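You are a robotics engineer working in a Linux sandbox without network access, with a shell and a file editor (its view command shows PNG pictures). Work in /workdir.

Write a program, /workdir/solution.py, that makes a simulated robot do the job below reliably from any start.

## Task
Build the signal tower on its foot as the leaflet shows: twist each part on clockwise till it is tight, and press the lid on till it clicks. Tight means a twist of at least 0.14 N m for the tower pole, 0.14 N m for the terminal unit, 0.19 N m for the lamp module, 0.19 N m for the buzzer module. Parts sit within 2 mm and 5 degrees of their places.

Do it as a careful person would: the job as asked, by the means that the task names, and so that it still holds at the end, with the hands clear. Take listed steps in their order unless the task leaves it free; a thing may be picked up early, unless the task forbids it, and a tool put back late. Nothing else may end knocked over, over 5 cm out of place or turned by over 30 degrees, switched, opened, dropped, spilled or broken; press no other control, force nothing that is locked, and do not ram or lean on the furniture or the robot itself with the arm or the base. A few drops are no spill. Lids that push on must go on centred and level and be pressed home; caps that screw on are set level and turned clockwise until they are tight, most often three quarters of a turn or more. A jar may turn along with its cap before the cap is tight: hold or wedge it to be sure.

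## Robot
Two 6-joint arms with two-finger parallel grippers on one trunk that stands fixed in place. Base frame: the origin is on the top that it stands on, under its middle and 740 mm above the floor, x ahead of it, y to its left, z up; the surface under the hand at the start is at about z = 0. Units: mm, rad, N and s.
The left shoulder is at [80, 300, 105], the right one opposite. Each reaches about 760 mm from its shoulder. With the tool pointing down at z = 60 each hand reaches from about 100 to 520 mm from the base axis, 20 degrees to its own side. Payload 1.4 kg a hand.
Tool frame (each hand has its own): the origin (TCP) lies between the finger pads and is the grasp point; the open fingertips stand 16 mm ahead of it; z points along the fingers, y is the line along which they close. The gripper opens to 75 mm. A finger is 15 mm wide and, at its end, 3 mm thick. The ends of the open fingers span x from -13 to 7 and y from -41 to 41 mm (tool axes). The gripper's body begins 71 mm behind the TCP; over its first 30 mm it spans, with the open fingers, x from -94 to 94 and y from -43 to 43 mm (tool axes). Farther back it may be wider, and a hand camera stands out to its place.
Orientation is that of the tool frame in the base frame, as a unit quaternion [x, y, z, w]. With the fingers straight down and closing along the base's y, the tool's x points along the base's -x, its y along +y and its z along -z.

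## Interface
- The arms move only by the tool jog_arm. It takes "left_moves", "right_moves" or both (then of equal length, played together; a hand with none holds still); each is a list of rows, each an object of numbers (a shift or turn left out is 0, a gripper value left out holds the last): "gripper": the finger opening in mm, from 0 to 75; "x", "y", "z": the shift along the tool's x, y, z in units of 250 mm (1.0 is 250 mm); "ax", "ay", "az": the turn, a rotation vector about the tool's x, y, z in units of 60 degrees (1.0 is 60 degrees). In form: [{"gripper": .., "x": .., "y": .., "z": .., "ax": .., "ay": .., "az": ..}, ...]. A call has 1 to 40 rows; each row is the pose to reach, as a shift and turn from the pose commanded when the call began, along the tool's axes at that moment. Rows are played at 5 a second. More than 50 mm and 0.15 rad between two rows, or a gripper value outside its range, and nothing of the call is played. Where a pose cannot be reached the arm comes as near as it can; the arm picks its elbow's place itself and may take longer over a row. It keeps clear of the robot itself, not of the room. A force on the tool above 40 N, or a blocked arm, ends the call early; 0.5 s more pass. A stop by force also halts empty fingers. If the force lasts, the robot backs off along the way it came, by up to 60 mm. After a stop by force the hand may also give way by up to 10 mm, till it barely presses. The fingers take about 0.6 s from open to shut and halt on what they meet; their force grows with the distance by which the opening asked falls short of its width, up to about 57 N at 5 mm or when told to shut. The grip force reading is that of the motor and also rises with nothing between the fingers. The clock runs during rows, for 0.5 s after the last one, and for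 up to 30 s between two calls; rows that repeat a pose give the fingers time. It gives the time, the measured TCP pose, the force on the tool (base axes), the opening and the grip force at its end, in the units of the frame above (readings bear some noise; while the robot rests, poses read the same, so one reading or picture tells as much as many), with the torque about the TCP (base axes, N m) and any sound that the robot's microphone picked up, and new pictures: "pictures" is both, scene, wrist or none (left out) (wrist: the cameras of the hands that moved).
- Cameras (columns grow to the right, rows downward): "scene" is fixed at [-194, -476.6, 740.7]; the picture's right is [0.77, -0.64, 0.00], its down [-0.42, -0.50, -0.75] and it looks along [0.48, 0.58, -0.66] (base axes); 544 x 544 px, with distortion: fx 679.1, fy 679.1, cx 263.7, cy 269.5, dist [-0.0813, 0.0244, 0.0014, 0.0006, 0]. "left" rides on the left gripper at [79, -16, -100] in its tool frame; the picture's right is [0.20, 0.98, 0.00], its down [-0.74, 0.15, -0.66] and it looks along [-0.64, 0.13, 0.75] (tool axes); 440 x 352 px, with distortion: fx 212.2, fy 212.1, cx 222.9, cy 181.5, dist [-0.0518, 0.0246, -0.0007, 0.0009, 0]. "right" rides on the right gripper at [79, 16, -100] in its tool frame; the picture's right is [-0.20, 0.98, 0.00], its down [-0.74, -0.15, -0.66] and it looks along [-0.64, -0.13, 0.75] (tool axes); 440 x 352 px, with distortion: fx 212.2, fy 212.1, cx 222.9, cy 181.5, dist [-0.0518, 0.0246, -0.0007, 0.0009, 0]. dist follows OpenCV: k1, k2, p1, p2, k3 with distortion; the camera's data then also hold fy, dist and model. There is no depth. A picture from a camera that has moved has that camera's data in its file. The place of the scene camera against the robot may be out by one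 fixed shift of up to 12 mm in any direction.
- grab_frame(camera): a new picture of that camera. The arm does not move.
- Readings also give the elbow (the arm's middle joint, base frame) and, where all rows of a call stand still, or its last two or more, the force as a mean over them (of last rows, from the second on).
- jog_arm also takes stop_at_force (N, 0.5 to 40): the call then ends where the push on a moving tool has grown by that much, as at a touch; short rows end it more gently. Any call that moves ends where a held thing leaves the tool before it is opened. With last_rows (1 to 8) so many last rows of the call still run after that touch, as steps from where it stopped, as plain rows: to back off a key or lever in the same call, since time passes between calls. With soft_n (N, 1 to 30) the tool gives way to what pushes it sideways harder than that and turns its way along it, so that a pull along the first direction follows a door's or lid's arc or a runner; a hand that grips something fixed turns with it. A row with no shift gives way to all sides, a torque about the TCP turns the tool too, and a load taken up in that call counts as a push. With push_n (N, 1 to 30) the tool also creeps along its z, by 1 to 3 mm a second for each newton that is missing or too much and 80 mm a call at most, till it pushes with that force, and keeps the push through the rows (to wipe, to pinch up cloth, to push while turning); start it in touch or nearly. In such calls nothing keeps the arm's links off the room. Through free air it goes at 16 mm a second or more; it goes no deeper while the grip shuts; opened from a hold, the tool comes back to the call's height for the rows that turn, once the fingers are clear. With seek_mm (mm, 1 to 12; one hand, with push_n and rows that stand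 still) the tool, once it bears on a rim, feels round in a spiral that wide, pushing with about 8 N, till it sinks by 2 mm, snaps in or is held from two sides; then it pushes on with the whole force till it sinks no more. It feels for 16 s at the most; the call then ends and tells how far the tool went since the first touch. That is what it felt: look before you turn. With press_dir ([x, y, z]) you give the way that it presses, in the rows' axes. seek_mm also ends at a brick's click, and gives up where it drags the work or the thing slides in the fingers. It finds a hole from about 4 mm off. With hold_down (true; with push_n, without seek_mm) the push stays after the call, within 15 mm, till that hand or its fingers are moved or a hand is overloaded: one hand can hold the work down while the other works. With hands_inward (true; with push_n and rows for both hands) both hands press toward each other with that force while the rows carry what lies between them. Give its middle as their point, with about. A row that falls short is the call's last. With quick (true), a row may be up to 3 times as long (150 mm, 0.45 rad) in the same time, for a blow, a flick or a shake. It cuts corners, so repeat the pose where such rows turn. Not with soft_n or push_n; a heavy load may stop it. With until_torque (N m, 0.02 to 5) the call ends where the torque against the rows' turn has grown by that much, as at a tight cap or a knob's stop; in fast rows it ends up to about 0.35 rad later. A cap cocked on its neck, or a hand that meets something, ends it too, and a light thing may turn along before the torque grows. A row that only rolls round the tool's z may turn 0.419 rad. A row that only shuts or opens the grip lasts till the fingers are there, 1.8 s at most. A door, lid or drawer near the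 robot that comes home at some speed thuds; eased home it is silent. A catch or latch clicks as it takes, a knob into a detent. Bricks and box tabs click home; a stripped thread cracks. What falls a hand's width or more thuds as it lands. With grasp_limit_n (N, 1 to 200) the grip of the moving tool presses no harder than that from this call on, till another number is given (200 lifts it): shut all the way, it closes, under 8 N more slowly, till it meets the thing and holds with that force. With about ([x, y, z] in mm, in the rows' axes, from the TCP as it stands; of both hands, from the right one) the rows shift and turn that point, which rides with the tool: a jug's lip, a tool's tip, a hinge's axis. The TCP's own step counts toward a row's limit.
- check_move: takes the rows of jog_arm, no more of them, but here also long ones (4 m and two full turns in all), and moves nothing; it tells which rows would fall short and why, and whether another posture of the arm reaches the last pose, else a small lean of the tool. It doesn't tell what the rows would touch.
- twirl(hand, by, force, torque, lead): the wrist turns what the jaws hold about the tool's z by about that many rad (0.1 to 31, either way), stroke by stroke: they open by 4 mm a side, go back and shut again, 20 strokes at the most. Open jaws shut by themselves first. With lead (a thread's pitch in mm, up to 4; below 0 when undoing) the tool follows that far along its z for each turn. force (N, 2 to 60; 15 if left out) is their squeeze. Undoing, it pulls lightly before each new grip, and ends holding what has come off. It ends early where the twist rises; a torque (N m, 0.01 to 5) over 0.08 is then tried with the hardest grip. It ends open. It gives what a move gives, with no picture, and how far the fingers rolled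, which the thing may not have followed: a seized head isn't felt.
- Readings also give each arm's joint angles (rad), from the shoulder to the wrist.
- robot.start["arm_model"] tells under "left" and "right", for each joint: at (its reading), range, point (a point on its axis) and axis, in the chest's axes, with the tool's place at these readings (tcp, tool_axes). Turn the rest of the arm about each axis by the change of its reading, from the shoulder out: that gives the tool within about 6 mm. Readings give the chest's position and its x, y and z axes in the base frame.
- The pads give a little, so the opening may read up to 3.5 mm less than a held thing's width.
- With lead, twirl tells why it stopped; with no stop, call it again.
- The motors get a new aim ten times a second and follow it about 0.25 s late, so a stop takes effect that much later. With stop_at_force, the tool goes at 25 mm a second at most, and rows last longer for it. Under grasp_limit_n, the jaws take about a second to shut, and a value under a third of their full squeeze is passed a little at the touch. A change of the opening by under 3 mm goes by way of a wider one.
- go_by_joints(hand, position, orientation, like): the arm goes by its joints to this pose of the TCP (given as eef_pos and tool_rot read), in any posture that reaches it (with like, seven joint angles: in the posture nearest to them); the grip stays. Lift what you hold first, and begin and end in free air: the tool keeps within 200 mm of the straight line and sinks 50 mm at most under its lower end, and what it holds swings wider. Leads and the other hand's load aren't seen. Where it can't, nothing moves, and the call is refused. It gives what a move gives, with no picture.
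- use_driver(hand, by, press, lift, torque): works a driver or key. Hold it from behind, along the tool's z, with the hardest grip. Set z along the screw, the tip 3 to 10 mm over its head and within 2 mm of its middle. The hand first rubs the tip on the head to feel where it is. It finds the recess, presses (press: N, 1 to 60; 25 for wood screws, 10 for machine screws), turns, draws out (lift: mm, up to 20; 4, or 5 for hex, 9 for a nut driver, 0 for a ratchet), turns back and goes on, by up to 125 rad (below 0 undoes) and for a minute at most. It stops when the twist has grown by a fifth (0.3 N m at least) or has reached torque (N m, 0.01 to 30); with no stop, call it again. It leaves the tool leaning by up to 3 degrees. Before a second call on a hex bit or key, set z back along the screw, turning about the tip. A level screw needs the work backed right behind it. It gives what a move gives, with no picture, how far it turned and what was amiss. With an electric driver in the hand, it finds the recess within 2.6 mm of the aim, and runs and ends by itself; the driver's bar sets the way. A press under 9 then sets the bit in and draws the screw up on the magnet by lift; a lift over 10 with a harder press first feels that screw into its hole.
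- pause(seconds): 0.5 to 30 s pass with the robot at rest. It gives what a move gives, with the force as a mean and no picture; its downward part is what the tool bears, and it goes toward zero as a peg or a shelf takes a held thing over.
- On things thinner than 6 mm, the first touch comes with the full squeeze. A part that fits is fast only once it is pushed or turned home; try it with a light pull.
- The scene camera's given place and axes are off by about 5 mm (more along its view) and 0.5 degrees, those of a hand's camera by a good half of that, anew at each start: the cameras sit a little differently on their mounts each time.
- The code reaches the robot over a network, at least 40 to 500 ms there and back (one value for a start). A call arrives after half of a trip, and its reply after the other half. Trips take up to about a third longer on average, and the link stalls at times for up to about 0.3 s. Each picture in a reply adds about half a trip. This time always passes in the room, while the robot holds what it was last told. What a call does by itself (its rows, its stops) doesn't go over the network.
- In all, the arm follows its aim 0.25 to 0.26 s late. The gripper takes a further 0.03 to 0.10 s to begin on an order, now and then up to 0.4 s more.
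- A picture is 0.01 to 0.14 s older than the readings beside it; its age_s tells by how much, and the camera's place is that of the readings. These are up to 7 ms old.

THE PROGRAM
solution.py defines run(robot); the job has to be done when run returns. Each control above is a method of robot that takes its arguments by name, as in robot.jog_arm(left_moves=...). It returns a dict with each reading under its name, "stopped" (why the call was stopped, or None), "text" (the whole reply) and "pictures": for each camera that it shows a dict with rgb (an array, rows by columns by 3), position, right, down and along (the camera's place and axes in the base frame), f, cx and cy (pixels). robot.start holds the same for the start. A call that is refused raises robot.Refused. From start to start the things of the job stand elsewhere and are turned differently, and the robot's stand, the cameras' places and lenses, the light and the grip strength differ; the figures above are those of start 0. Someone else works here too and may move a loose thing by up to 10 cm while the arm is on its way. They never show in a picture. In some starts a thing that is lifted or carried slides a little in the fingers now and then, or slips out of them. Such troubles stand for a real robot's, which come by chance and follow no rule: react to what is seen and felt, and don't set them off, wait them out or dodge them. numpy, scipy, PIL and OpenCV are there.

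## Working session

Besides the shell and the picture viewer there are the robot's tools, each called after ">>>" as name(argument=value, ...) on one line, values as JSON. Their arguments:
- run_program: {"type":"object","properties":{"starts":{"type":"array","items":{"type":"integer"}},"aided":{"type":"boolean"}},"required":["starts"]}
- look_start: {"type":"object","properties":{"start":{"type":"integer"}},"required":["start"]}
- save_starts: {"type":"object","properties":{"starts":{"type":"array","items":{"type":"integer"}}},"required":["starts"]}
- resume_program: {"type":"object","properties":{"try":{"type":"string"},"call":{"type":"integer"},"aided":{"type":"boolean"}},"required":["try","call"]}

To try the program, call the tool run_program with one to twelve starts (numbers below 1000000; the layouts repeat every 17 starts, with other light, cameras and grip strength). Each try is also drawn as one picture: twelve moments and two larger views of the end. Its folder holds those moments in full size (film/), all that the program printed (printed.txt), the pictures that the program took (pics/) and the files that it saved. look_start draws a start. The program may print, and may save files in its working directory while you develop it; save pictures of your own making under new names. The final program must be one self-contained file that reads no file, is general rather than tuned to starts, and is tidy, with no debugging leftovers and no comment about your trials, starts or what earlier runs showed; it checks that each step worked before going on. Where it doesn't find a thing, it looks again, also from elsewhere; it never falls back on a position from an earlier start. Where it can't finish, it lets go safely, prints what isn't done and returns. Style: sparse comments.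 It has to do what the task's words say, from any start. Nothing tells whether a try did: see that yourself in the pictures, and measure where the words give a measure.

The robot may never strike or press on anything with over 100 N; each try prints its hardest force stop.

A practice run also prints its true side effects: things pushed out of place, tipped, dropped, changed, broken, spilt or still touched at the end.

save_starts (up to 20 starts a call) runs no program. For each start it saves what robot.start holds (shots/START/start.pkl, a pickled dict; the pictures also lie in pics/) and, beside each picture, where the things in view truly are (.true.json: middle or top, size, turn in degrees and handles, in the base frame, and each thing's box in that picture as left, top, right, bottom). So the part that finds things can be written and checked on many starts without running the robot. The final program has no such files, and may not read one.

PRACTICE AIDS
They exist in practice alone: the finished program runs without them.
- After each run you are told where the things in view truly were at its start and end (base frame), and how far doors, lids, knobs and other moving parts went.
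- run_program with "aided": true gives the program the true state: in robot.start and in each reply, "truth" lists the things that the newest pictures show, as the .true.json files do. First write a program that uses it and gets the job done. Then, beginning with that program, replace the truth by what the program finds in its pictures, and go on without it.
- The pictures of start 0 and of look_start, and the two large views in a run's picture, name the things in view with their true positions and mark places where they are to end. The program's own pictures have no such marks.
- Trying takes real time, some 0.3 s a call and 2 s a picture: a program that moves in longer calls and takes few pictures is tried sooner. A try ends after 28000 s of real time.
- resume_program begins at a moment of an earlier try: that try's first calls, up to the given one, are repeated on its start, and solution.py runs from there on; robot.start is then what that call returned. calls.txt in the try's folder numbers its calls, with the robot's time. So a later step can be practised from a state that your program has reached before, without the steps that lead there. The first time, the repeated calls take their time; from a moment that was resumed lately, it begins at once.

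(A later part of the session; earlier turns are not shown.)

>>> run_program(starts=[0,3,12,14], aided=true)

```text
start 0: the program ran to its end; ended at 491 s after 214 calls; force stops 0; side effects: none; picture: runs/037_start0/film.png
truly, at the start (base frame, mm): tower pole middle [246.0, 40.0, 30.0], turned 21.0 degrees; terminal unit middle [174.0, 167.0, 21.0], turned 10.0 degrees; lamp module middle [388.0, -105.0, 21.0], turned -7.0 degrees; lamp module middle [374.0, 284.0, 21.0], turned -103.0 degrees; lamp module middle [191.0, -132.0, 21.0], turned 40.0 degrees; buzzer module middle [374.0, 54.0, 21.0], turned -136.0 degrees; tower lid middle [173.0, 64.0, 8.0], turned 167.0 degrees; small maze ring middle [456.0, -311.0, 9.0], turned -30.0 degrees; brass nut middle [445.0, -450.0, 8.0], turned -90.0 degrees; clear cover middle [295.0, -430.0, 22.0], turned -70.0 degrees; cover rest middle [295.0, -430.0, 6.0], turned -90.0 degrees; leaflet middle [569.0, 120.0, 133.0], turned -90.0 degrees; ring binder middle [530.0, 620.0, 159.0], turned -90.0 degrees; leaflet middle [591.0, -680.0, 133.0], turned -90.0 degrees
truly, at the end (base frame, mm): tower pole middle [352.0, -53.0, 13.0], turned -92.0 degrees; terminal unit middle [298.0, 7.0, 21.0], turned 36.0 degrees; lamp module middle [523.0, -387.0, 25.0], turned 65.0 degrees; lamp module middle [133.0, -263.0, 25.0], turned 2.0 degrees; lamp module middle [148.0, -200.0, 25.0], turned 143.0 degrees; buzzer module middle [204.0, -267.0, 21.0], turned -4.0 degrees; tower lid middle [237.0, -132.0, 8.0], turned 3.0 degrees; small maze ring middle [456.0, -311.0, 9.0], turned -30.0 degrees; clear cover middle [295.0, -430.0, 22.0], turned -70.0 degrees; cover rest middle [295.0, -430.0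, 6.0], turned -90.0 degrees; brass nut middle [445.0, -450.0, 8.0], turned -90.0 degrees; ring binder middle [530.0, 620.0, 159.0], turned -90.0 degrees; leaflet middle [569.0, 120.0, 133.0], turned -90.0 degrees

start 3: the program ran to its end; ended at 504 s after 217 calls; force stops 0; side effects: none; picture: runs/037_start3/film.png
truly, at the start (base frame, mm): tower pole middle [191.0, -192.0, 30.0], turned 122.0 degrees; terminal unit middle [184.0, 54.0, 21.0], turned 99.0 degrees; lamp module middle [255.0, -115.0, 21.0], turned 100.0 degrees; lamp module middle [295.0, 291.0, 21.0], turned 135.0 degrees; lamp module middle [120.0, -72.0, 21.0], turned -46.0 degrees; buzzer module middle [372.0, 84.0, 21.0], turned -136.0 degrees; tower lid middle [256.0, 144.0, 8.0], turned -108.0 degrees; small maze ring middle [456.0, -411.0, 9.0], turned -30.0 degrees; ring binder middle [530.0, 520.0, 159.0], turned -90.0 degrees; clear cover middle [295.0, -530.0, 22.0], turned -70.0 degrees; cover rest middle [295.0, -530.0, 6.0], turned -90.0 degrees; brass nut middle [445.0, -550.0, 8.0], turned -90.0 degrees; leaflet middle [537.0, -30.0, 133.0], turned -95.0 degrees
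truly, at the end (base frame, mm): terminal unit middle [170.0, 72.0, 21.0], turned 98.0 degrees; lamp module middle [229.0, -418.0, 25.0], turned -39.0 degrees; lamp module middle [394.0, -235.0, 25.0], turned 38.0 degrees; buzzer module middle [366.0, 11.0, 25.0], turned 169.0 degrees; tower lid middle [246.0, 228.0, 8.0], turned 22.0 degrees; clear cover middle [295.0, -530.0, 22.0], turned -70.0 degrees; cover rest middle [295.0, -530.0, 6.0], turned -90.0 degrees; small maze ring middle [456.0, -411.0, 9.0], turned -30.0 degrees; brass nut middle [445.0, -550.0, 8.0], turned -90.0 degrees; leaflet middle [537.0, -30.0, 133.0], turned -95.0 degrees

start 12: the program ran to its end; ended at 497 s after 210 calls; force stops 0; side effects: none; picture: runs/037_start12/film.png
truly, at the start (base frame, mm): tower pole middle [326.0, 55.0, 30.0], turned 169.0 degrees; terminal unit middle [269.0, 1.0, 21.0], turned -92.0 degrees; lamp module middle [422.0, -160.0, 21.0], turned -55.0 degrees; lamp module middle [314.0, 345.0, 21.0], turned -124.0 degrees; lamp module middle [281.0, -108.0, 21.0], turned -172.0 degrees; buzzer module middle [397.0, 126.0, 21.0], turned 138.0 degrees; tower lid middle [368.0, -19.0, 8.0], turned -24.0 degrees; small maze ring middle [456.0, -311.0, 9.0], turned -30.0 degrees; brass nut middle [445.0, -450.0, 8.0], turned -90.0 degrees; clear cover middle [295.0, -430.0, 22.0], turned -70.0 degrees; cover rest middle [295.0, -430.0, 6.0], turned -90.0 degrees; leaflet middle [569.0, 120.0, 133.0], turned -90.0 degrees; ring binder middle [530.0, 620.0, 159.0], turned -90.0 degrees; leaflet middle [591.0, -680.0, 133.0], turned -90.0 degrees
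truly, at the end (base frame, mm): tower pole middle [17.0, 204.0, 13.0], turned -4.0 degrees; terminal unit middle [424.0, 80.0, 21.0], turned 103.0 degrees; lamp module middle [162.0, 12.0, 21.0], turned -156.0 degrees; lamp module middle [219.0, -140.0, 25.0], turned -60.0 degrees; buzzer module middle [200.0, -194.0, 25.0], turned 70.0 degrees; tower lid middle [343.0, 18.0, 8.0], turned 2.0 degrees; clear cover middle [295.0, -430.0, 22.0], turned -70.0 degrees; cover rest middle [295.0, -430.0, 6.0], turned -90.0 degrees; leaflet middle [569.0, 120.0, 133.0], turned -90.0 degrees; small maze ring middle [456.0, -311.0, 9.0], turned -30.0 degrees; brass nut middle [445.0, -450.0, 8.0], turned -90.0 degrees

start 14: the program ran to its end; ended at 406 s after 172 calls; force stops 1, the hardest at 42 N; side effects: none; picture: runs/037_start14/film.png
truly, at the start (base frame, mm): tower pole middle [363.0, -127.0, 30.0], turned -150.0 degrees; terminal unit middle [390.0, 366.0, 21.0], turned -40.0 degrees; lamp module middle [228.0, -30.0, 21.0], turned 115.0 degrees; lamp module middle [154.0, 209.0, 21.0], turned -171.0 degrees; lamp module middle [287.0, -205.0, 21.0], turned -155.0 degrees; buzzer module middle [366.0, 186.0, 21.0], turned 161.0 degrees; tower lid middle [370.0, -10.0, 8.0], turned 137.0 degrees; small maze ring middle [456.0, -361.0, 9.0], turned -30.0 degrees; clear cover middle [295.0, -480.0, 22.0], turned -70.0 degrees; brass nut middle [445.0, -500.0, 8.0], turned -90.0 degrees; cover rest middle [295.0, -480.0, 6.0], turned -90.0 degrees; leaflet middle [581.0, 68.0, 133.0], turned -91.0 degrees; ring binder middle [530.0, 570.0, 159.0], turned -90.0 degrees
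truly, at the end (base frame, mm): tower pole middle [181.0, 2.0, 13.0], turned 17.0 degrees; terminal unit middle [109.0, -188.0, 24.0], turned -32.0 degrees; lamp module middle [242.0, -48.0, 21.0], turned 110.0 degrees; lamp module middle [112.0, 132.0, 21.0], turned -170.0 degrees; lamp module middle [219.0, 227.0, 21.0], turned 22.0 degrees; buzzer module middle [366.0, 186.0, 21.0], turned 161.0 degrees; tower lid middle [440.0, -212.0, 8.0], turned 22.0 degrees; small maze ring middle [456.0, -361.0, 9.0], turned -30.0 degrees; clear cover middle [295.0, -480.0, 22.0], turned -70.0 degrees; brass nut middle [445.0, -500.0, 8.0], turned -90.0 degrees; cover rest middle [295.0, -480.0, 6.0], turned -90.0 degrees; leaflet middle [581.0, 68.0, 133.0], turned -91.0 degrees; ring binder middle [530.0, 570.0, 159.0], turned -90.0 degrees
```

```bash
cd /workdir && cat dev/src/1_arm.py dev/src/2_see.py
```

```text
"""Builds the signal tower: finds the parts with the hand cameras, sets each on, and twists or presses it home."""
from collections import namedtuple

import cv2
import numpy as np
from scipy import ndimage
from scipy.spatial.distance import cdist
from scipy.spatial.transform import Rotation

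UP = np.array([0., 0., 1.])


class Mishap(Exception):
    """A step did not work out."""


def rot(axis, angle):
    angle = np.asarray(angle, float)
    i, j = (axis + 1) % 3, (axis + 2) % 3
    R = np.zeros(angle.shape + (3, 3))
    R[..., axis, axis] = 1
    R[..., i, i] = R[..., j, j] = np.cos(angle)
    R[..., j, i], R[..., i, j] = np.sin(angle), -np.sin(angle)
    return R


def turn(vector):
    return Rotation.from_rotvec(vector).as_matrix()


def log_turn(R):
    return Rotation.from_matrix(R).as_rotvec()


def norm(v):
    return np.linalg.norm(v, axis=-1)


def unit(v):
    return v / (norm(v)[..., None] + 1e-12)


def wrap(angle):
    return (angle + np.pi) % (2 * np.pi) - np.pi


def ramp(x, zero, one):
    return np.clip((x - zero) / (one - zero), 0, 1)


def frame_about(axis, near=(1e-4, 1, 0)):
    """Axes, as rows, whose z is the given direction and whose y is near the other one."""
    y = unit(np.cross(axis, np.cross(near, axis)))
    return np.array([np.cross(y, axis), y, axis])


# ---- The arms ----

# Links of the stretched-up arm, ending at shoulder, elbow, wrist pitch, wrist centre and TCP.
LINKS = np.array([[20, 0, 105], [0, 0, 264], [-60, 0, 245], [0, 0, 74], [44, 0, 166.3]])
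JOINT_AXES = (2, 1, 1, 1, 0, 2)
LOWER = np.array([-2.55, -1.53, .46, -1.53, -1.53, -2.05])
UPPER = np.array([2.55, 2.05, 3.05, 1.53, 1.53, 2.05])
SAG = np.array([0, .24, .2, .3, 1., 0]) * 1e-4
# A moving joint trails its command by DROOP plus or minus FRICTION.
FRICTION = np.array([7.5, 14.5, 16, 14, 13, 11.5]) * 1e-3
DROOP = np.array([0, -1.5, -3.3, -.7, 0, 0]) * 1e-3
# Balls (x, y, z, radius) that cover the hand, in tool axes.
FINGER_BALLS = np.array([[-3, 1.5, 9, 9], [-8, 4, -8, 13], [-14, 7, -32, 19], [-12, 10, -55, 17], [-45, 10, -48, 19],
                         [-75, 10, -58, 16], [-97, 10, -62, 11]])
BODY_BALLS = np.array([[-20, 22, -80, 28], [-20, -22, -80, 28], [-68, 22, -80, 28], [-68, -22, -80, 28], [-44, 0, -110, 32],
                       [-44, 0, -160, 34], [20, 8, -118, 8], [52, 12, -115, 8], [88, 17, -110, 18]])
FULL_GRIP = 200


def forward(q):
    """Joint frames and link ends, seen from the arm's base."""
    frames = [rot(2, q[..., 0])]
    for i in range(1, 6):
        frames.append(frames[-1] @ rot(JOINT_AXES[i], q[..., i]))
    return frames, np.cumsum([frames[i] @ link for i, link in zip((0, 1, 2, 3, 5), LINKS)], 0)


def inverse(p, R):
    wrist = p - R @ LINKS[4]
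    swing = np.arctan2(wrist[..., 1], wrist[..., 0])
    M = rot(2, -swing) @ R
    pitch = np.arctan2(M[..., 0, 2], M[..., 2, 2]) % (2 * np.pi)
    out = norm(wrist[..., :2]) - LINKS[0, 0] - LINKS[3, 2] * np.sin(pitch)
    up = wrist[..., 2] - LINKS[0, 2] - LINKS[3, 2] * np.cos(pitch)
    a, b = norm(LINKS[1:3])
    bend = np.arccos(np.clip((out ** 2 + up ** 2 - a * a - b * b) / (2 * a * b), -1, 1))
    shoulder = np.arctan2(out, up) - np.arctan2(b * np.sin(bend), a + b * np.cos(bend))
    elbow = bend - np.arctan2(LINKS[2, 0], LINKS[2, 2])
    return np.stack([swing, shoulder, elbow, pitch - shoulder - elbow,
                     -np.arcsin(np.clip(M[..., 1, 2], -1, 1)), np.arctan2(M[..., 1, 0], M[..., 1, 1])], -1)


def sag(q):
    frames, ends = forward(q)
    weight = ends[4] - frames[5] @ [45, 0, 90]
    return SAG * np.stack([(np.cross(UP, weight - ends[np.clip(i - 1, 0, 3)]) * frames[i][..., k]).sum(-1)
                           for i, k in enumerate(JOINT_AXES)], -1)


def subdivide(path, pace):
    """Splits a path of joint angles into rows of at most pace times 45 mm and 0.14 rad."""
    rows = [path[0]]
    for a, b in zip(path, path[1:]):
        frames, ends = forward(np.linspace(a, b, 9))
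        turns = log_turn(frames[5][:-1].transpose(0, 2, 1) @ frames[5][1:])
        size = 8 * max(norm(np.diff(ends[4], axis=0)).max() / 45, norm(turns).max() / .14, abs(b - a).max() / 2)
        rows.extend(np.linspace(a, b, int(size / pace) + 2)[1:])
    return np.array(rows)


class Arm:
    def __init__(self, robot, side):
        self.robot, self.side = robot, side
        self.base = np.r_[np.add(robot.start['arm_model'][side]['point'][0], robot.start['chest position'])[:2], 0]
        self.inward = -np.sign(self.base[1])
        self.error = np.zeros(18)
        self.other = self.aim = self.held = self.table_colour = None
        self.heard, self.barred = '', []
        self.read(robot.start)
        frames, ends = forward(self.q)
        data = robot.start['pictures'][side]
        self.mount = ((data['position'] - self.base - ends[4]) @ frames[5],
                      turn(log_turn(frames[5].T @ np.array([data['right'], data['down'], data['along']]).T)))

    def read(self, reply):
        self.reply = reply
        self.q = inverse(reply[self.side + '_eef_pos'] - self.base, Rotation.from_quat(reply[self.side + '_tool_rot']).as_matrix())
        self.gap = reply[self.side + '_finger_gap']
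        self.torque = reply[self.side + '_torque'][2]
        self.heard += str(reply.get('heard', ''))

    def tool(self, q, error=None):
        """Where the tool truly is at these joint readings."""
        e = self.error if error is None else error
        frames, ends = forward(q + sag(q) + e[..., :6])
        lean = turn(e[..., 6:9])
        return (lean @ ends[4][..., None])[..., 0] + self.base + e[..., 9:12], lean @ frames[5]

    def camera(self, q, error=None):
        e = self.error if error is None else error
        p, R = self.tool(q, e)
        return p + (R @ (self.mount[0] + e[..., 15:])[..., None])[..., 0], R @ turn(e[..., 12:15]) @ self.mount[1]

    def joints(self, p, R):
        lean = turn(self.error[6:9])
        q = inverse((p - self.base - self.error[9:12]) @ lean, lean.T @ R) - self.error[:6]
        return q - sag(q)

    def posture(self, reach, swing, height, heading, tilt):
        """Joint angles for a TCP given around the base; swing and heading count toward the other arm."""
        p = self.base + rot(2, swing * self.inward)[..., 0] * np.asarray(reach)[..., None] + np.multiply.outer(height, UP)
        return self.joints(p, rot(2, heading * self.inward) @ rot(1, np.pi - tilt))

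    def holding(self, grip, thing, spin, lift=0.):
        """Joint angles that bring a grip (a thing in tool axes) to this thing, spun about its axis and lifted."""
        across = [0, 1, 0] if abs(thing.axis[2]) > .5 else np.cross(UP, thing.axis)
        R = frame_about(thing.axis, across).T @ rot(2, spin) @ frame_about(grip.axis)
        p = thing.origin + np.multiply.outer(lift, UP) - R @ grip.origin
        return self.joints(p, np.broadcast_to(R, p.shape + (3,)))

    def balls(self, q, gap, load=None):
        """Centres and radii of balls over the hand, its load and, as the last seven, the arm's links."""
        finger = FINGER_BALLS + [0, gap / 2, 0, 0]
        hand = np.r_[finger, finger * [1, -1, 1, 1], BODY_BALLS * [1, self.inward, 1, 1]]
        if load:
            hand = np.r_[hand, [[*load.middle, load.bulk]]]
        p, R = self.tool(q)
        frames, ends = forward(q + self.error[:6])
        forearm = [ends[1] + frames[2] @ [-60, 0, z] for z in (50, 115, 180)]
        links = np.stack([ends[3] - 68 * frames[3][..., 0], ends[2], *forearm, ends[1], (ends[0] + 2 * ends[1]) / 3], -2)
        centres = np.concatenate([p[..., None, :] + hand[:, :3] @ np.swapaxes(R, -1, -2), links + self.base], -2)
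        return centres, np.r_[hand[:, 3], 42, 45, 35, 35, 35, 45, 40]

    def play(self, path, fingers=None, **options):
        """Commands these joint angles in turn (None stands still); tells whether a stop on torque ended it."""
        if self.aim is None:
            frames, ends = forward(self.q)
            self.aim = self.q
            self.read(self.robot.go_by_joints(hand=self.side, position=(ends[4] + self.base).tolist(),
                                              orientation=Rotation.from_matrix(frames[5]).as_quat().tolist(),
                                              like=list(map(float, self.reply[self.side + '_joint angles']))))
        path = subdivide(np.array([self.aim, *(self.aim if q is None else np.clip(q, LOWER, UPPER) for q in path)]), 1)
        for first in range(0, len(path) - 1, 40):
            frames, ends = forward(path[first:first + 41])
            R, p = frames[5], ends[4]
            steps = np.c_[(p[1:] - p[0]) @ R[0] / 250, log_turn(R[0].T @ R[1:]) / np.radians(60)]
            rows = [dict(zip(('x', 'y', 'z', 'ax', 'ay', 'az'), step)) for step in steps.tolist()]
            if fingers is not None:
                rows[0]['gripper'] = float(fingers)
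            self.aim = None
            self.read(self.robot.jog_arm(**{self.side + '_moves': rows}, **options))
            stop = self.reply['stopped']
            if stop and 'torque grew' in stop:
                return True
            if stop or 'out of reach' in self.reply['text']:
                if 'held thing' not in str(stop):
                    self.barred.append(self.q)
                raise Mishap(stop or 'the arm fell short')
        self.aim = path[-1]
        return False

    def move(self, waypoints, pace=.7, **options):
        """Follows the waypoints, leading each joint by its friction."""
        path = subdivide(np.r_[[self.q], waypoints], pace)
        path = path[1:] + DROOP + .85 * FRICTION * np.clip(np.diff(path, axis=0) / .001, -1, 1)
        return self.play([*path, path[-1]], **options)

    def reach(self, q, tolerance=.7):
        """Moves to a posture close by and creeps on until the readings agree with it."""
        self.move([q], .4)
        for _ in range(6):
            (p, R), (p_wanted, R_wanted) = self.tool(self.q), self.tool(q)
            if norm((p - p_wanted) * [1, 1, .5]) < tolerance and norm(log_turn(R @ R_wanted.T)[:2]) < .012 * tolerance:
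                return
            error = q - self.q
            pulling = (self.aim - self.q - DROOP) * error > 0
            aim = np.where(pulling, self.aim + .8 * error, q + DROOP + .75 * FRICTION * np.sign(error))
            aim = np.clip(aim, q + DROOP - 2 * FRICTION, q + DROOP + 2 * FRICTION)
            self.play([np.where(abs(error) < .001, self.aim, aim)] * 2)

    def grip(self, width, force=FULL_GRIP):
        self.play([None] * 3, width, grasp_limit_n=force)

    def look(self):
        self.play([None], pictures='wrist')
        return Picture(self, self.reply['pictures'][self.side])


# ---- The things and how they look ----

def lamp(colour):
    return [(24.8, .3, 5.5, 'dark'), (24.7, 5.5, 33.5, colour), (24.7, 33.5, 35.2, 'dark'), (19.9, 35.9, 40.7, 'dark')]


# Every thing is a stack of cylinders: radius, bottom, top, material.
SHAPES = {
    'foot': [(36, 0, 3.1, 'dark'), (16, 3.1, 13.8, None), (8.7, 13.8, 22.4, 'steel')],
    'pole': [(12.3, .2, 50, 'mirror'), (8.45, 50.3, 58.9, 'steel')],
    'terminal unit': [(17.2, 0, 16.6, 'dark'), (25, 16.6, 35.6, 'dark'), (20.2, 36.1, 41.5, 'dark')],
    'green lamp': lamp('green'),
    'amber lamp': lamp('amber'),
    'red lamp': lamp('red'),
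    'buzzer': [(25, .1, 35.4, 'steel'), (20.2, 36.1, 41.2, 'grey')],
    'lid': [(24.9, 0, 11.5, 'dark'), (17, 11.5, 14.5, None)],
}
# What gives a thing away, in the order of the search: material, height, distance from the axis and size of the patch.
CUES = {
    'green lamp': ('green', 19, 25, 30),
    'amber lamp': ('amber', 19, 25, 30),
    'red lamp': ('red', 19, 25, 30),
    'foot': ('sheen', 3, 0, 70),
    'lid': ('sheen', 10, 0, 50),
    'buzzer': ('grey', 38, 0, 45),
    'terminal unit': ('sheen', 34, 0, 50),
    'pole': ('grey', 55, 0, 18),
}
MATERIALS = ('dark', 'sheen', 'green', 'amber', 'red', 'grey', 'steel', 'mirror', 'table')
HAND_SHADOW = 200
FINGER = np.array([[7, 0, 16], [-13, 0, 16], [7, 3, 16], [-13, 3, 16], [5, 0, -57], [5, 20, -57], [-105, 0, -62], [-105, 20, -62]])
GRID = np.stack(np.meshgrid(np.arange(-80, 640, 3.), np.arange(-620, 620, 3.), [0], indexing='ij'), -1)[:, :, 0]


def likeness(colour):
    """How much log colours, taken relative to the table's, look like each material."""
    r, g, b = np.moveaxis(colour, -1, 0)
    light = (r + g + b) / 3
    plain = ramp(abs(r - g + .08), .4, .2)
    dark = plain * ramp(light, -.3, -.65)
    grey = plain * ramp(b - r, .06, .18) * ramp(b - r, .9, .6) * ramp(light, -1., -.6)
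    return np.stack([dark, np.maximum(dark, .8 * grey),
                     ramp(g - r, .15, .4) * ramp(g - b, .08, .22),
                     ramp(g - b, .12, .3) * ramp(r - g, .1, .25) * ramp(r - g, .8, .6),
                     ramp(r - g, .2, .45) * ramp(g - b, .18, .08),
                     grey, np.maximum(grey, .4 * plain), plain * ramp(light, -1.3, -.8),
                     ramp(abs(b - r), .15, .08) * ramp(abs(r - g), .1, .05) * ramp(light, -1., -.7)], -1)


class Thing:
    def __init__(self, shape, origin, axis=UP):
        self.shape, self.origin, self.axis = shape, np.array(origin, float), np.array(axis, float)
        self.height = shape[-1][2]
        self.radius = max(ring[0] for ring in shape)
        self.middle = self.origin + self.axis * self.height / 2
        self.bulk = np.hypot(self.radius, self.height / 2)

    def shifted(self, shift):
        return Thing(self.shape, self.origin + shift, self.axis)

    def out_of(self, p, R):
        return Thing(self.shape, p + R @ self.origin, R @ self.axis)

    def within(self, p, R):
        return Thing(self.shape, (self.origin - p) @ R, self.axis @ R)

    def solids(self):
        """The shape with rings of about the same radius joined."""
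        solids = []
        for r, low, high, _ in self.shape:
            if solids and abs(solids[-1][0] - r) < 6:
                solids[-1] = (max(r, solids[-1][0]), solids[-1][1], high)
            else:
                solids.append((r, low, high))
        return solids

    def distance(self, points):
        z = (points - self.origin) @ self.axis
        out = np.sqrt(np.maximum(((points - self.origin) ** 2).sum(-1) - z ** 2, 0))
        gaps = [(out - r, np.maximum(low - z, z - high)) for r, low, high in self.solids()]
        return np.min([np.where((a > 0) & (b > 0), np.hypot(a, b), np.maximum(a, b)) for a, b in gaps], 0)

    def rims(self):
        out = rot(2, np.arange(20) * np.pi / 10)[:, 0] @ frame_about(self.axis)
        return [self.origin + np.concatenate([(r + 1.5) * out + z * self.axis for z in (low - 1, high + 1)])
                for r, low, high in self.solids()]

    def hides(self, points, eye):
        start, ray = points - self.origin, eye - points
        z, dz = start @ self.axis, ray @ self.axis + 1e-9
        start, ray = start - np.outer(z, self.axis), ray - np.outer(dz, self.axis)
        r, low, high = np.array([ring[:3] for ring in self.shape], float).T[..., None]
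        enter, leave = np.sort(np.clip([(low - z) / dz, (high - z) / dz], 0, 1), 0)
        t = np.clip(-(start * ray).sum(1) / ((ray * ray).sum(1) + 1e-9), enter, leave)
        return ((leave > enter) & (norm(start + t[..., None] * ray) < r)).any(0)

    def outline(self, eye, step):
        """Visible edge points, with their tangents, the way to the inside and its material."""
        front = eye - self.origin
        front -= self.axis * (front @ self.axis)
        distance, front = norm(front) + 1e-9, unit(front)
        side = np.cross(self.axis, front)
        edges = []
        for r, low, high, material in self.shape:
            if material is None:
                continue
            if material in ('steel', 'grey') and norm(eye - self.middle) < HAND_SHADOW:
                material = 'sheen'
            angle = np.linspace(0, 2 * np.pi, int(2 * np.pi * r / step), endpoint=False)
            graze = np.arccos(min(r / distance, 1))
            heights = np.arange(low + step / 2, high - 1, step)
            for a, z, inward in ((angle, low, 1), (angle, high, -1), (graze, heights, 0), (-graze, heights, 0)):
                a, z = np.broadcast_arrays(a, z)
                out = np.outer(np.cos(a), front) + np.outer(np.sin(a), side)
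                edges.append((self.origin + r * out + np.outer(z, self.axis), out,
                              np.cross(self.axis, out) if inward else np.tile(self.axis, (len(a), 1)),
                              inward * self.axis - .3 * out,
                              np.full(len(a), MATERIALS.index('sheen' if material == 'dark' and inward < 0 else material))))
        points, out, tangent, inward, material = map(np.concatenate, zip(*edges))
        seen = ~self.hides(points + .3 * out + .2 * unit(eye - points), eye)
        return points[seen], tangent[seen], inward[seen], material[seen]


def resting(name, point, axis=UP):
    """A thing on the table with its middle over this point: upright, upside down or on its side."""
    thing = Thing(SHAPES[name], np.zeros(3), axis)
    return thing.shifted([point[0], point[1], thing.height / 2 if abs(axis[2]) > .5 else thing.radius] - thing.middle)


class Picture:
    def __init__(self, arm, data):
        self.arm, self.q, self.gap, self.lens = arm, arm.q, arm.gap, data
        self.image = data['rgb'].astype(np.float32)
        self.jitter = np.zeros(6)
        self.aim()
        self.blocked = np.zeros(self.image.shape[:2], np.uint8)
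        body = [[x, y, z] for x in (-105, 3) for y in (-52, 52) for z in (-65, -90)]
        finger = FINGER + [0, self.gap / 2, 0]
        for solid in (body, finger, finger * [1, -1, 1]):
            self.cover(self.blocked, solid @ self.tool[1].T + self.tool[0])
        self.blocked = cv2.dilate(self.blocked, np.ones((9, 9), np.uint8))

    def aim(self):
        self.eye, self.axes = self.arm.camera(self.q + self.jitter)
        self.tool = self.arm.tool(self.q + self.jitter)

    def project(self, points):
        X = (points - self.eye) @ self.axes
        x, y = np.moveaxis(np.clip(X[..., :2] / np.maximum(X[..., 2:], 1), -2, 2), -1, 0)
        k1, k2, p1, p2, k3 = self.lens['dist']
        r2 = x * x + y * y
        scale = 1 + r2 * (k1 + r2 * (k2 + r2 * k3))
        return np.stack([self.lens['f'] * (x * scale + 2 * p1 * x * y + p2 * (r2 + 2 * x * x)) + self.lens['cx'],
                         self.lens['fy'] * (y * scale + 2 * p2 * x * y + p1 * (r2 + 2 * y * y)) + self.lens['cy']], -1)

    def cover(self, mask, points):
        if ((points - self.eye) @ self.axes[:, 2]).min() > 10:
            cv2.fillConvexPoly(mask, cv2.convexHull(self.project(points).round().astype(np.int32)), 1)

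    def in_view(self, points, covered_by=()):
        covered = np.zeros_like(self.blocked)
        for thing in covered_by:
            for rim in thing.rims():
                self.cover(covered, rim)
        uv = self.project(points)
        size = np.array(self.blocked.shape[::-1])
        u, v = np.moveaxis(np.clip(uv, 0, size - 1).astype(int), -1, 0)
        local = (points - self.tool[0]) @ self.tool[1]
        between = (abs(local[..., 1]) < self.gap / 2 + 4) & (local[..., 2] > -45) & (norm(local) < 70)
        ahead = (points - self.eye) @ self.axes[:, 2] > 10
        return ahead & ((uv > 4) & (uv < size - 5)).all(-1) & (between | (self.blocked[v, u] == 0)) & (covered[v, u] == 0)

    def sample(self, uv, image=None):
        grid = uv.reshape(len(uv), -1, 2).astype(np.float32)
        image = self.image if image is None else image
        values = cv2.remap(image, grid, None, cv2.INTER_LINEAR, borderMode=cv2.BORDER_REPLICATE)
        return values.reshape(uv.shape[:-1] + image.shape[2:])

    def colour(self, uv):
        return np.log(self.sample(uv) + 12) - self.arm.table_colour

    def edges(self, thing, others=(), step=3.):
        """The outline in view: points, outward normals in the picture, materials, and how complete it is."""
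        points, tangent, inward, material = thing.outline(self.eye, step)
        seen = self.in_view(points, [o for o in others if norm(o.middle - self.eye) < norm(thing.middle - self.eye)])
        points, tangent, inward, material = points[seen], tangent[seen], inward[seen], material[seen]
        uv = self.project(points)
        normal = unit((self.project(points + tangent) - uv) @ rot(2, np.pi / 2)[:2, :2])
        normal *= -np.sign(((self.project(points + inward) - uv) * normal).sum(1))[:, None]
        return points, normal, material, min(1, len(points) / np.clip(len(seen), 30, 600 / step))

    def response(self, uv, normal, material):
        deep, inner, outer, far = (self.colour(uv + d * normal) for d in (-3, -1.2, 1.2, 3))
        step = inner - outer - .4 * (deep - far)
        contrast = norm(step) + 1.5 * norm(np.diff(step, axis=-1))
        fits = np.maximum(*(likeness(c)[..., np.arange(len(material)), material] for c in (inner, deep)))
        return contrast ** 2 / (contrast ** 2 + .03) * fits

    def score(self, thing, others=()):
        points, normal, material, share = self.edges(thing, others)
        return self.response(self.project(points), normal, material).mean() if share > .3 else 0

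    def match(self, thing, reach, depth=0., others=(), plane=None, trust=0.):
        """Slides an outline across the line of sight, or in the plane with this normal; gives the best score and place."""
        points, normal, material, share = self.edges(thing, others, 5.)
        if share < .45:
            return 0, thing
        ray = thing.middle - self.eye
        pixel = norm(ray) / self.lens['f']
        steps = (1.4 * pixel, 1.4 * pixel, norm(ray) * pixel / thing.radius)
        spans = [np.arange(-round(r / s), round(r / s) + 1) * s for r, s in zip((reach, reach, depth), steps)]
        shifts = np.stack(np.meshgrid(*spans), -1).reshape(-1, 3) @ frame_about(unit(ray) if plane is None else plane)
        scores = np.concatenate([self.response(self.project(points + batch[:, None]), normal, material).mean(1)
                                 for batch in np.array_split(shifts, len(shifts) // 1000 + 1)])
        best = (scores * (1 - trust * ramp(norm(shifts), 2, 9))).argmax()
        return scores[best], thing.shifted(shifts[best])

    def measure(self, thing, others=(), shift=3., lean=.03, start=None):
        """Fits the outline to the edges, keeping near the given pose by about this shift and lean."""
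        moved = np.zeros(6)
        if start:
            moved, thing = np.r_[start.origin - thing.origin, np.cross(thing.axis, start.axis)], start
        offsets = np.arange(-3.5, 3.6, .5)
        prior = 1 / np.r_[np.full(3, shift), np.full(3, lean), .25] ** 2
        for window in (1.6, 1.2, 1.):
            points, normal, material, _ = self.edges(thing, others)
            if len(points) < 15:
                return None
            uv = self.project(points)[:, None] + offsets[:, None] * normal[:, None]
            profile = self.sample(uv)
            slope = norm(profile[:, 2:] - profile[:, :-2])
            inside = likeness(self.colour(uv[:, 1:-1] - 1.5 * normal[:, None]))[np.arange(len(uv)), :, material]
            peaks = (slope[:, 1:-1] >= slope[:, 2:]) & (slope[:, 1:-1] > slope[:, :-2])
            merit = peaks * (np.sqrt(slope) * (.1 + inside) * np.exp(-.5 * (offsets[1:-1] / window) ** 2))[:, 1:-1]
            rows, k = np.arange(len(uv)), merit.argmax(1) + 1
            before, peak, after = slope[rows, k - 1], slope[rows, k], slope[rows, k + 1]
            error = offsets[k + 1] + .25 * (after - before) / np.maximum(2 * peak - before - after, 1e-3)
            trust = peaks.any(1) * peak ** 2 / (peak ** 2 + 18 ** 2) * (.1 + inside[rows, k])
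            J = np.stack([((self.project(points + d) - self.project(points - d)) * normal).sum(1) / 2 for d in np.eye(3)], 1)
            J = np.c_[J, np.cross(points - thing.origin, J), np.ones(len(J))]
            step = np.zeros(7)
            for scale in (1.5, .8, .5, .5):
                weight = trust / (1 + ((error - J @ step) / scale) ** 2) ** 2
                weight *= 12 / .3 ** 2 / max(weight.sum(), 25)
                H, g = J.T * weight @ J, J.T * weight @ error
                step = np.linalg.solve(H + np.diag(prior), g - prior * np.r_[moved, 0])
            moved += step[:6]
            thing = Thing(thing.shape, thing.origin + step[:3], turn(step[3:6]) @ thing.axis)
        # The seventh unknown, how far blur swells the outline, is eliminated.
        H[6, 6] += prior[6]
        g = g[:6] - H[:6, 6] * g[6] / H[6, 6]
        H = H[:6, :6] - np.outer(H[:6, 6], H[:6, 6]) / H[6, 6]
        L = np.linalg.cholesky(H + 1e-6 * np.eye(6)).T
        return Sighting(self, thing, L, np.linalg.solve(L.T, g - H @ step[:6]))


class Sighting:
    """What one picture tells of a thing's pose: the fit, and equations for it in the camera's frame."""

    def __init__(self, picture, fitted, equations, target):
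        self.picture, self.fitted, self.target = picture, fitted, target
        self.seen = fitted.within(picture.eye, picture.axes)
        self.equations = equations @ np.kron(np.eye(2), picture.axes)

    def residual(self, eye, axes, origin):
        origin = ((origin - eye)[..., None, :] @ axes)[..., 0, :]
        offset = np.concatenate([origin - self.seen.origin, np.cross(self.seen.axis, UP @ axes)], -1)
        return offset @ self.equations.T - self.target


# Spread of an arm's errors: joint zeros, base turn and shift, camera turn and shift.
ERROR_SPREAD = np.array([.008, .012, .012, .04, .04, .04, .006, .015, .006, 10, 4, 6, .006, .006, .006, 3, 3, 3])
JITTER = .0015


def calibrate(arms, places, sightings):
    """Finds the arms' errors and the places of standing things together, from (name, sighting) pairs."""
    pictures, names = list(dict.fromkeys(s.picture for _, s in sightings)), list(places)
    first_picture = 18 * len(arms)
    first_place = first_picture + 6 * len(pictures)
    spread = np.r_[np.tile(ERROR_SPREAD, len(arms)), np.full(6 * len(pictures), JITTER), np.full(2 * len(names), 200)]
    nudges = np.r_[np.zeros((1, 18)), np.diag(ERROR_SPREAD * .01)]
    for scale in (30, 10, 5, 3, 3):
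        x = np.concatenate([a.error for a in arms] + [p.jitter for p in pictures] + [np.zeros(2 * len(names))])
        H, g = np.diag(spread ** -2.), -x * spread ** -2.
        cameras = {p: p.arm.camera(p.q + p.jitter, p.arm.error + nudges) for p in pictures}
        for name, s in sightings:
            eye, axes = cameras[s.picture]
            r = s.residual(eye, axes, places[name])
            by_arm = (r[1:] - r[0]).T / (ERROR_SPREAD * .01)
            J = np.c_[by_arm, by_arm[:, :6], s.equations[:, :3] @ axes[0].T[:, :2]]
            at = np.r_[18 * arms.index(s.picture.arm) + np.arange(18), first_picture + 6 * pictures.index(s.picture) + np.arange(6),
                       first_place + 2 * names.index(name) + np.arange(2)]
            weight = 1 / (1 + (norm(r[0]) / scale) ** 2)
            H[np.ix_(at, at)] += weight * J.T @ J
            g[at] -= weight * J.T @ r[0]
        step = np.linalg.solve(H, g)
        for arm, d in zip(arms, step[:first_picture].reshape(-1, 18)):
            arm.error = arm.error + d
        for picture, d in zip(pictures, step[first_picture:first_place].reshape(-1, 6)):
            picture.jitter = picture.jitter + d
        for name, d in zip(names, step[first_place:].reshape(-1, 2)):
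            places[name] = places[name] + [*d, 0]
```

```bash
cd /workdir && cat dev/src/3_table.py
```

```text
# ---- The table ----

CELL = 6
CELLS = GRID[::2, ::2]
ROBOT_STRIP, TABLE_SIDE = 140, 430
# The arms refuse to enter these cylinders at their bases: sideways place, radius and height.
KEEP_OUT = [(0, 76, 178), (48, 60, 66), (-48, 60, 66)]
ROOMY, UNSEEN = 28, 1000


def crowding(room):
    """The cost of passing this near to something."""
    return np.exp((14 - np.maximum(room, -10)) / 5)


def distance_field(heights):
    solid = np.arange(0, 460, CELL) < heights[..., None]
    return CELL * (ndimage.distance_transform_edt(~solid) - ndimage.distance_transform_edt(solid)).astype(np.float32)


def look_up(field, points):
    cells = ((points - CELLS[0, 0]) / CELL).round().astype(int)[..., :field.ndim]
    return field[tuple(np.moveaxis(np.clip(cells, 0, np.array(field.shape) - 1), -1, 0))]


class Table:
    """What is known of the table: the loose parts, the tower, and a height map of everything else."""

    def __init__(self, arms):
        self.arms = arms
        self.fixed = [Thing([(45, 0, 90, None)], [0, 0, 0]), Thing([(28, 0, 600, None)], [-15, 0, 0])]
        self.fixed += [Thing([(65, 0, 150, None)], arm.base) for arm in arms]
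        self.keep_out = distance_field(np.max([height * (norm(CELLS - arm.base - [0, aside, 0]) < radius)
                                               for arm in arms for aside, radius, height in KEEP_OUT], 0))
        self.known, self.places, self.sightings, self.doubts = {}, {}, [], []
        self.heights = np.full(CELLS.shape[:2], UNSEEN)
        self.random = np.random.default_rng(0)

    def things(self, but=None):
        return self.fixed + [thing for name, thing in self.known.items() if name != but]

    def calibrate(self, pictures):
        calibrate(self.arms, self.places, self.sightings)
        for picture in pictures:
            picture.aim()

    def learn(self, pictures):
        """From the first pictures: the table's colour, the errors of the arms, the things and the height map."""
        points = GRID[60:150:3, 110:-110:3]
        for arm in self.arms:
            seen = [p.sample(p.project(points))[p.in_view(points)] for p in pictures if p.arm is arm]
            arm.table_colour = np.log(np.median(np.concatenate(seen), 0) + 12)
        for name in CUES:
            if 'lamp' in name:
                self.spot_lamp(pictures, name)
        self.calibrate(pictures)
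        self.refine(pictures, 10)
        self.chart(pictures)
        for name in CUES:
            thing = name not in self.places and self.search(pictures, name)
            if thing:
                self.known[name], self.places[name] = thing, thing.origin
        self.refine(pictures, 8)
        self.refine(pictures, 3)
        self.heights[:] = UNSEEN
        self.chart(pictures)

    def candidates(self, pictures, cue, count, but):
        """Places where the pictures agree on a cue, with the cue's strength."""
        material, height, radius, size = cue
        points = GRID + height * UP
        total, views = np.zeros((2,) + GRID.shape[:2])
        for picture in pictures:
            near = points + radius * unit((picture.eye - points) * [1, 1, 0])
            weight = picture.in_view(near, self.things(but)) * np.minimum(1, 300 / norm(near - picture.eye)) ** 2
            total += weight * likeness(picture.colour(picture.project(near)))[..., MATERIALS.index(material)]
            views += weight
        agreed = total / (views + .2)
        strength = cv2.GaussianBlur(agreed, None, size / 12) - cv2.GaussianBlur(agreed, None, size / 5)
        peaks = (strength == cv2.dilate(strength, np.ones((9, 9)))) & (strength > .03) & (look_up(self.keep_out, GRID) > 12)
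        for thing in self.things(but):
            peaks &= norm((GRID - thing.middle)[..., :2]) > thing.radius + 6
        best = np.argsort(-strength[peaks])[:count]
        return zip(GRID[peaks][best], strength[peaks][best])

    def bare_around(self, thing):
        ring = thing.middle + rot(2, np.arange(24) * np.pi / 12) @ [thing.radius + 22, 0, 0]
        return np.mean(look_up(self.heights, ring) <= 15)

    def agreement(self, pictures, thing, but, reach=14):
        """Slides a thing over the table to where the pictures agree best with its outline; gives score and place."""
        span = np.arange(-reach, reach + 1, 2.)
        shifts = np.stack(np.meshgrid(span, span, [0]), -1).reshape(-1, 3)
        total, views = np.zeros((len(span), len(span))), .15
        for picture in pictures:
            points, normal, material, share = picture.edges(thing, self.things(but), 5.)
            if share > .45:
                weight = share * min(1, 300 / norm(picture.eye - thing.origin)) ** 2
                scores = picture.response(picture.project(points + shifts[:, None]), normal, material).mean(1)
                total += weight * cv2.dilate(scores.reshape(total.shape), cv2.getStructuringElement(cv2.MORPH_CROSS, (3, 3)))
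                views += weight
        total = cv2.GaussianBlur(total, (3, 3), .5) / views
        return total.max(), thing.shifted(shifts[total.argmax()])

    def search(self, pictures, name, on_tower=()):
        """The likeliest place of a thing, or None."""
        found = []
        for point, cue in self.candidates(pictures, CUES[name], 40, name):
            thing = resting(name, point)
            if self.bare_around(thing) > .4:
                score, thing = self.agreement(pictures, thing, name)
                doubts = sum(doubted == name and norm((place - thing.middle)[:2]) < 25 for doubted, place in self.doubts)
                found.append((score * ramp(self.bare_around(thing), .4, .8) * cue ** .3 * .5 ** doubts, thing))
        note('search', name, len(found), [(round(float(s), 2), t.origin[:2].round().tolist()) for s, t in sorted(found, key=lambda f: -f[0])[:3]])
        score, thing = max(found, key=lambda f: f[0], default=(0, None))
        return thing if score > .15 else None

    def spot_lamp(self, pictures, name):
        """Lamps show in single pictures, so they can be found before the arms are calibrated."""
        hits = []
        for picture in pictures:
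            for point, _ in self.candidates([picture], CUES[name], 2, name):
                score, thing = picture.match(Thing(SHAPES[name], point), 10, .25 * norm(point - picture.eye))
                sighting = score > .4 and picture.measure(thing, shift=20, lean=.05)
                if sighting:
                    hits.append((point, score, sighting))
        if hits:
            points, scores, sightings = zip(*hits)
            points = np.array(points)
            near = norm(points - points[:, None]) < 110
            group = near[(near @ scores).argmax()]
            self.places[name] = points[group].mean(0)
            self.sightings += [(name, sighting) for sighting, member in zip(sightings, group) if member]

    def refine(self, pictures, reach):
        self.known = {name: Thing(SHAPES[name], place) for name, place in self.places.items()}
        self.sightings = []
        for picture in pictures:
            for name, thing in self.known.items():
                score, guess = picture.match(thing, reach, others=self.things(name))
                sighting = score > .25 and picture.measure(guess, self.things(name))
                if sighting:
                    self.sightings.append((name, sighting))
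        self.calibrate(pictures)
        self.known = {name: Thing(SHAPES[name], place) for name, place in self.places.items()}

    def chart(self, pictures):
        """A point is free if a camera sees bare table through it; so is all above it."""
        for picture in pictures:
            bare = likeness(np.log(picture.image + 12) - picture.arm.table_colour)[..., -1].astype(np.float32)
            bare = cv2.morphologyEx(cv2.blur(bare, (3, 3)), cv2.MORPH_OPEN, np.ones((17, 17)))
            for z in range(0, 200, 15):
                points = CELLS + z * UP
                free = picture.in_view(points) & (picture.sample(picture.project(points), bare) > .5)
                free &= unit(points - picture.eye)[..., 2] < -.25
                self.heights[free] = np.minimum(self.heights[free], z)
        for thing in self.known.values():
            self.heights[norm((CELLS - thing.middle)[..., :2]) < thing.radius + 14] = 0
        heights, x, y = self.heights.copy(), CELLS[:, 0, 0], CELLS[0, :, 1]
        # Beside the robot the cameras see little: a wall that runs alongside is taken to go on.
        heights[x < ROBOT_STRIP] = (abs(y) > TABLE_SIDE) * heights[x > ROBOT_STRIP].min(0)
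        self.field = distance_field(ndimage.grey_opening(heights, 3))

    def distance(self, points, but=None):
        return np.min([look_up(self.field, points)] + [thing.distance(points) for thing in self.things(but)], 0)

    def hidden(self, point, eyes, but=None):
        """From 0 to 1: how much the view of a point from these eyes is in the way of things."""
        return ramp(self.distance(eyes + np.linspace(0, .8, 9)[:, None, None] * (point - eyes), but).min(0), 22, 0)

    def clearance(self, arm, q, gap, but, load, other_q):
        """How far these postures keep from things and the other arm, and how far above the table."""
        centres, radii = arm.balls(q, gap, load)
        as_read = centres + (forward(q)[1][4] + arm.base - arm.tool(q)[0])[:, None]
        clear = np.minimum(self.distance(centres, but), look_up(self.keep_out, as_read))
        if other_q is not None:
            others, sizes = arm.other.balls(other_q, 75)
            clear = np.minimum(clear, (cdist(centres.reshape(-1, 3), others) - sizes).min(1).reshape(clear.shape) - 20)
        wrist_out = ((centres[:, -6] - arm.base) * rot(2, q[:, 0])[..., 0]).sum(1)
        barred = [120 * norm(q - posture) for posture in arm.barred]
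        return np.min([(clear - radii).min(1), wrist_out, *barred], 0), (centres[..., 2] - radii).min(1)

    def room(self, arm, q, gap, but=None, load=None, alone=False):
        """The room at these postures, joint stops included, with the other arm at its rest."""
        room = 200 * (np.minimum(q - LOWER, UPPER - q).min(-1) - .02)
        valid = room > 0
        if valid.any():
            clear, height = self.clearance(arm, q[valid], gap, but, load, None if alone else arm.other.posture(*REST))
            room[valid] = np.min([room[valid], clear, 3 * height], 0)
        return room

    def route(self, arm, goal, gap):
        """Waypoints to a posture, found by bending the direct way until it has room."""
        def room_at(q):
            clear, height = self.clearance(arm, q.reshape(-1, 6), gap, None, arm.held, arm.other.q)
            return np.minimum(clear, height - 20).reshape(q.shape[:-1])

        ends = np.array([arm.q, goal])
        best, at_ends = np.linspace(*ends, 4), room_at(ends)
        along = np.linspace(0, 1, 14)[:, None, None]
        for spread in (0, .15, .3, .3, .45, .45, .3, .3, .2, .2, .12, .12, .06):
            trials = np.tile(best, (120 if spread else 1, 1, 1))
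            noise = self.random.normal(0, spread, (len(trials) - 1, 3, 6))
            trials[1:, 1:3] = np.clip(trials[1:, 1:3] + .7 * (noise[:, :1] + noise[:, 1:]), LOWER + .1, UPPER - .1)
            steps = np.diff(trials, axis=1)
            q = trials[:, None, :-1] + along * steps[:, None]
            room = room_at(q)
            lack = np.maximum(np.minimum(ROOMY, (at_ends + 60 * norm(q[..., None, :] - ends)).min(-1)) - room, 0)
            i = ((norm(steps) * (1 + lack.mean(1) / 10)).sum(1) + lack.max((1, 2)) / 3).argmin()
            best = trials[i]
            if lack[i].max() < 3:
                break
        note('route', spread, room[i].min().round(1), lack[i].max().round(1), at_ends.round(1), norm(steps[i]).sum().round(1), norm(goal - arm.q).round(1))
        if ((lack[i] > 8) & (room[i] < 8)).any():
            raise Mishap('there is no free way')
        return best[1:]

    def free_spots(self, but, count=8):
        points = GRID[75:170:5, 90:-90:5].reshape(-1, 3)
        merit = np.minimum(self.distance(points + 15 * UP, but), 110) - .1 * norm(points - [260, 0, 0])
        spots = []
        while len(spots) < count and merit.max() > 30:
            spots.append(points[merit.argmax()])
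            merit[norm(points - spots[-1]) < 80] = -np.inf
        return spots
```

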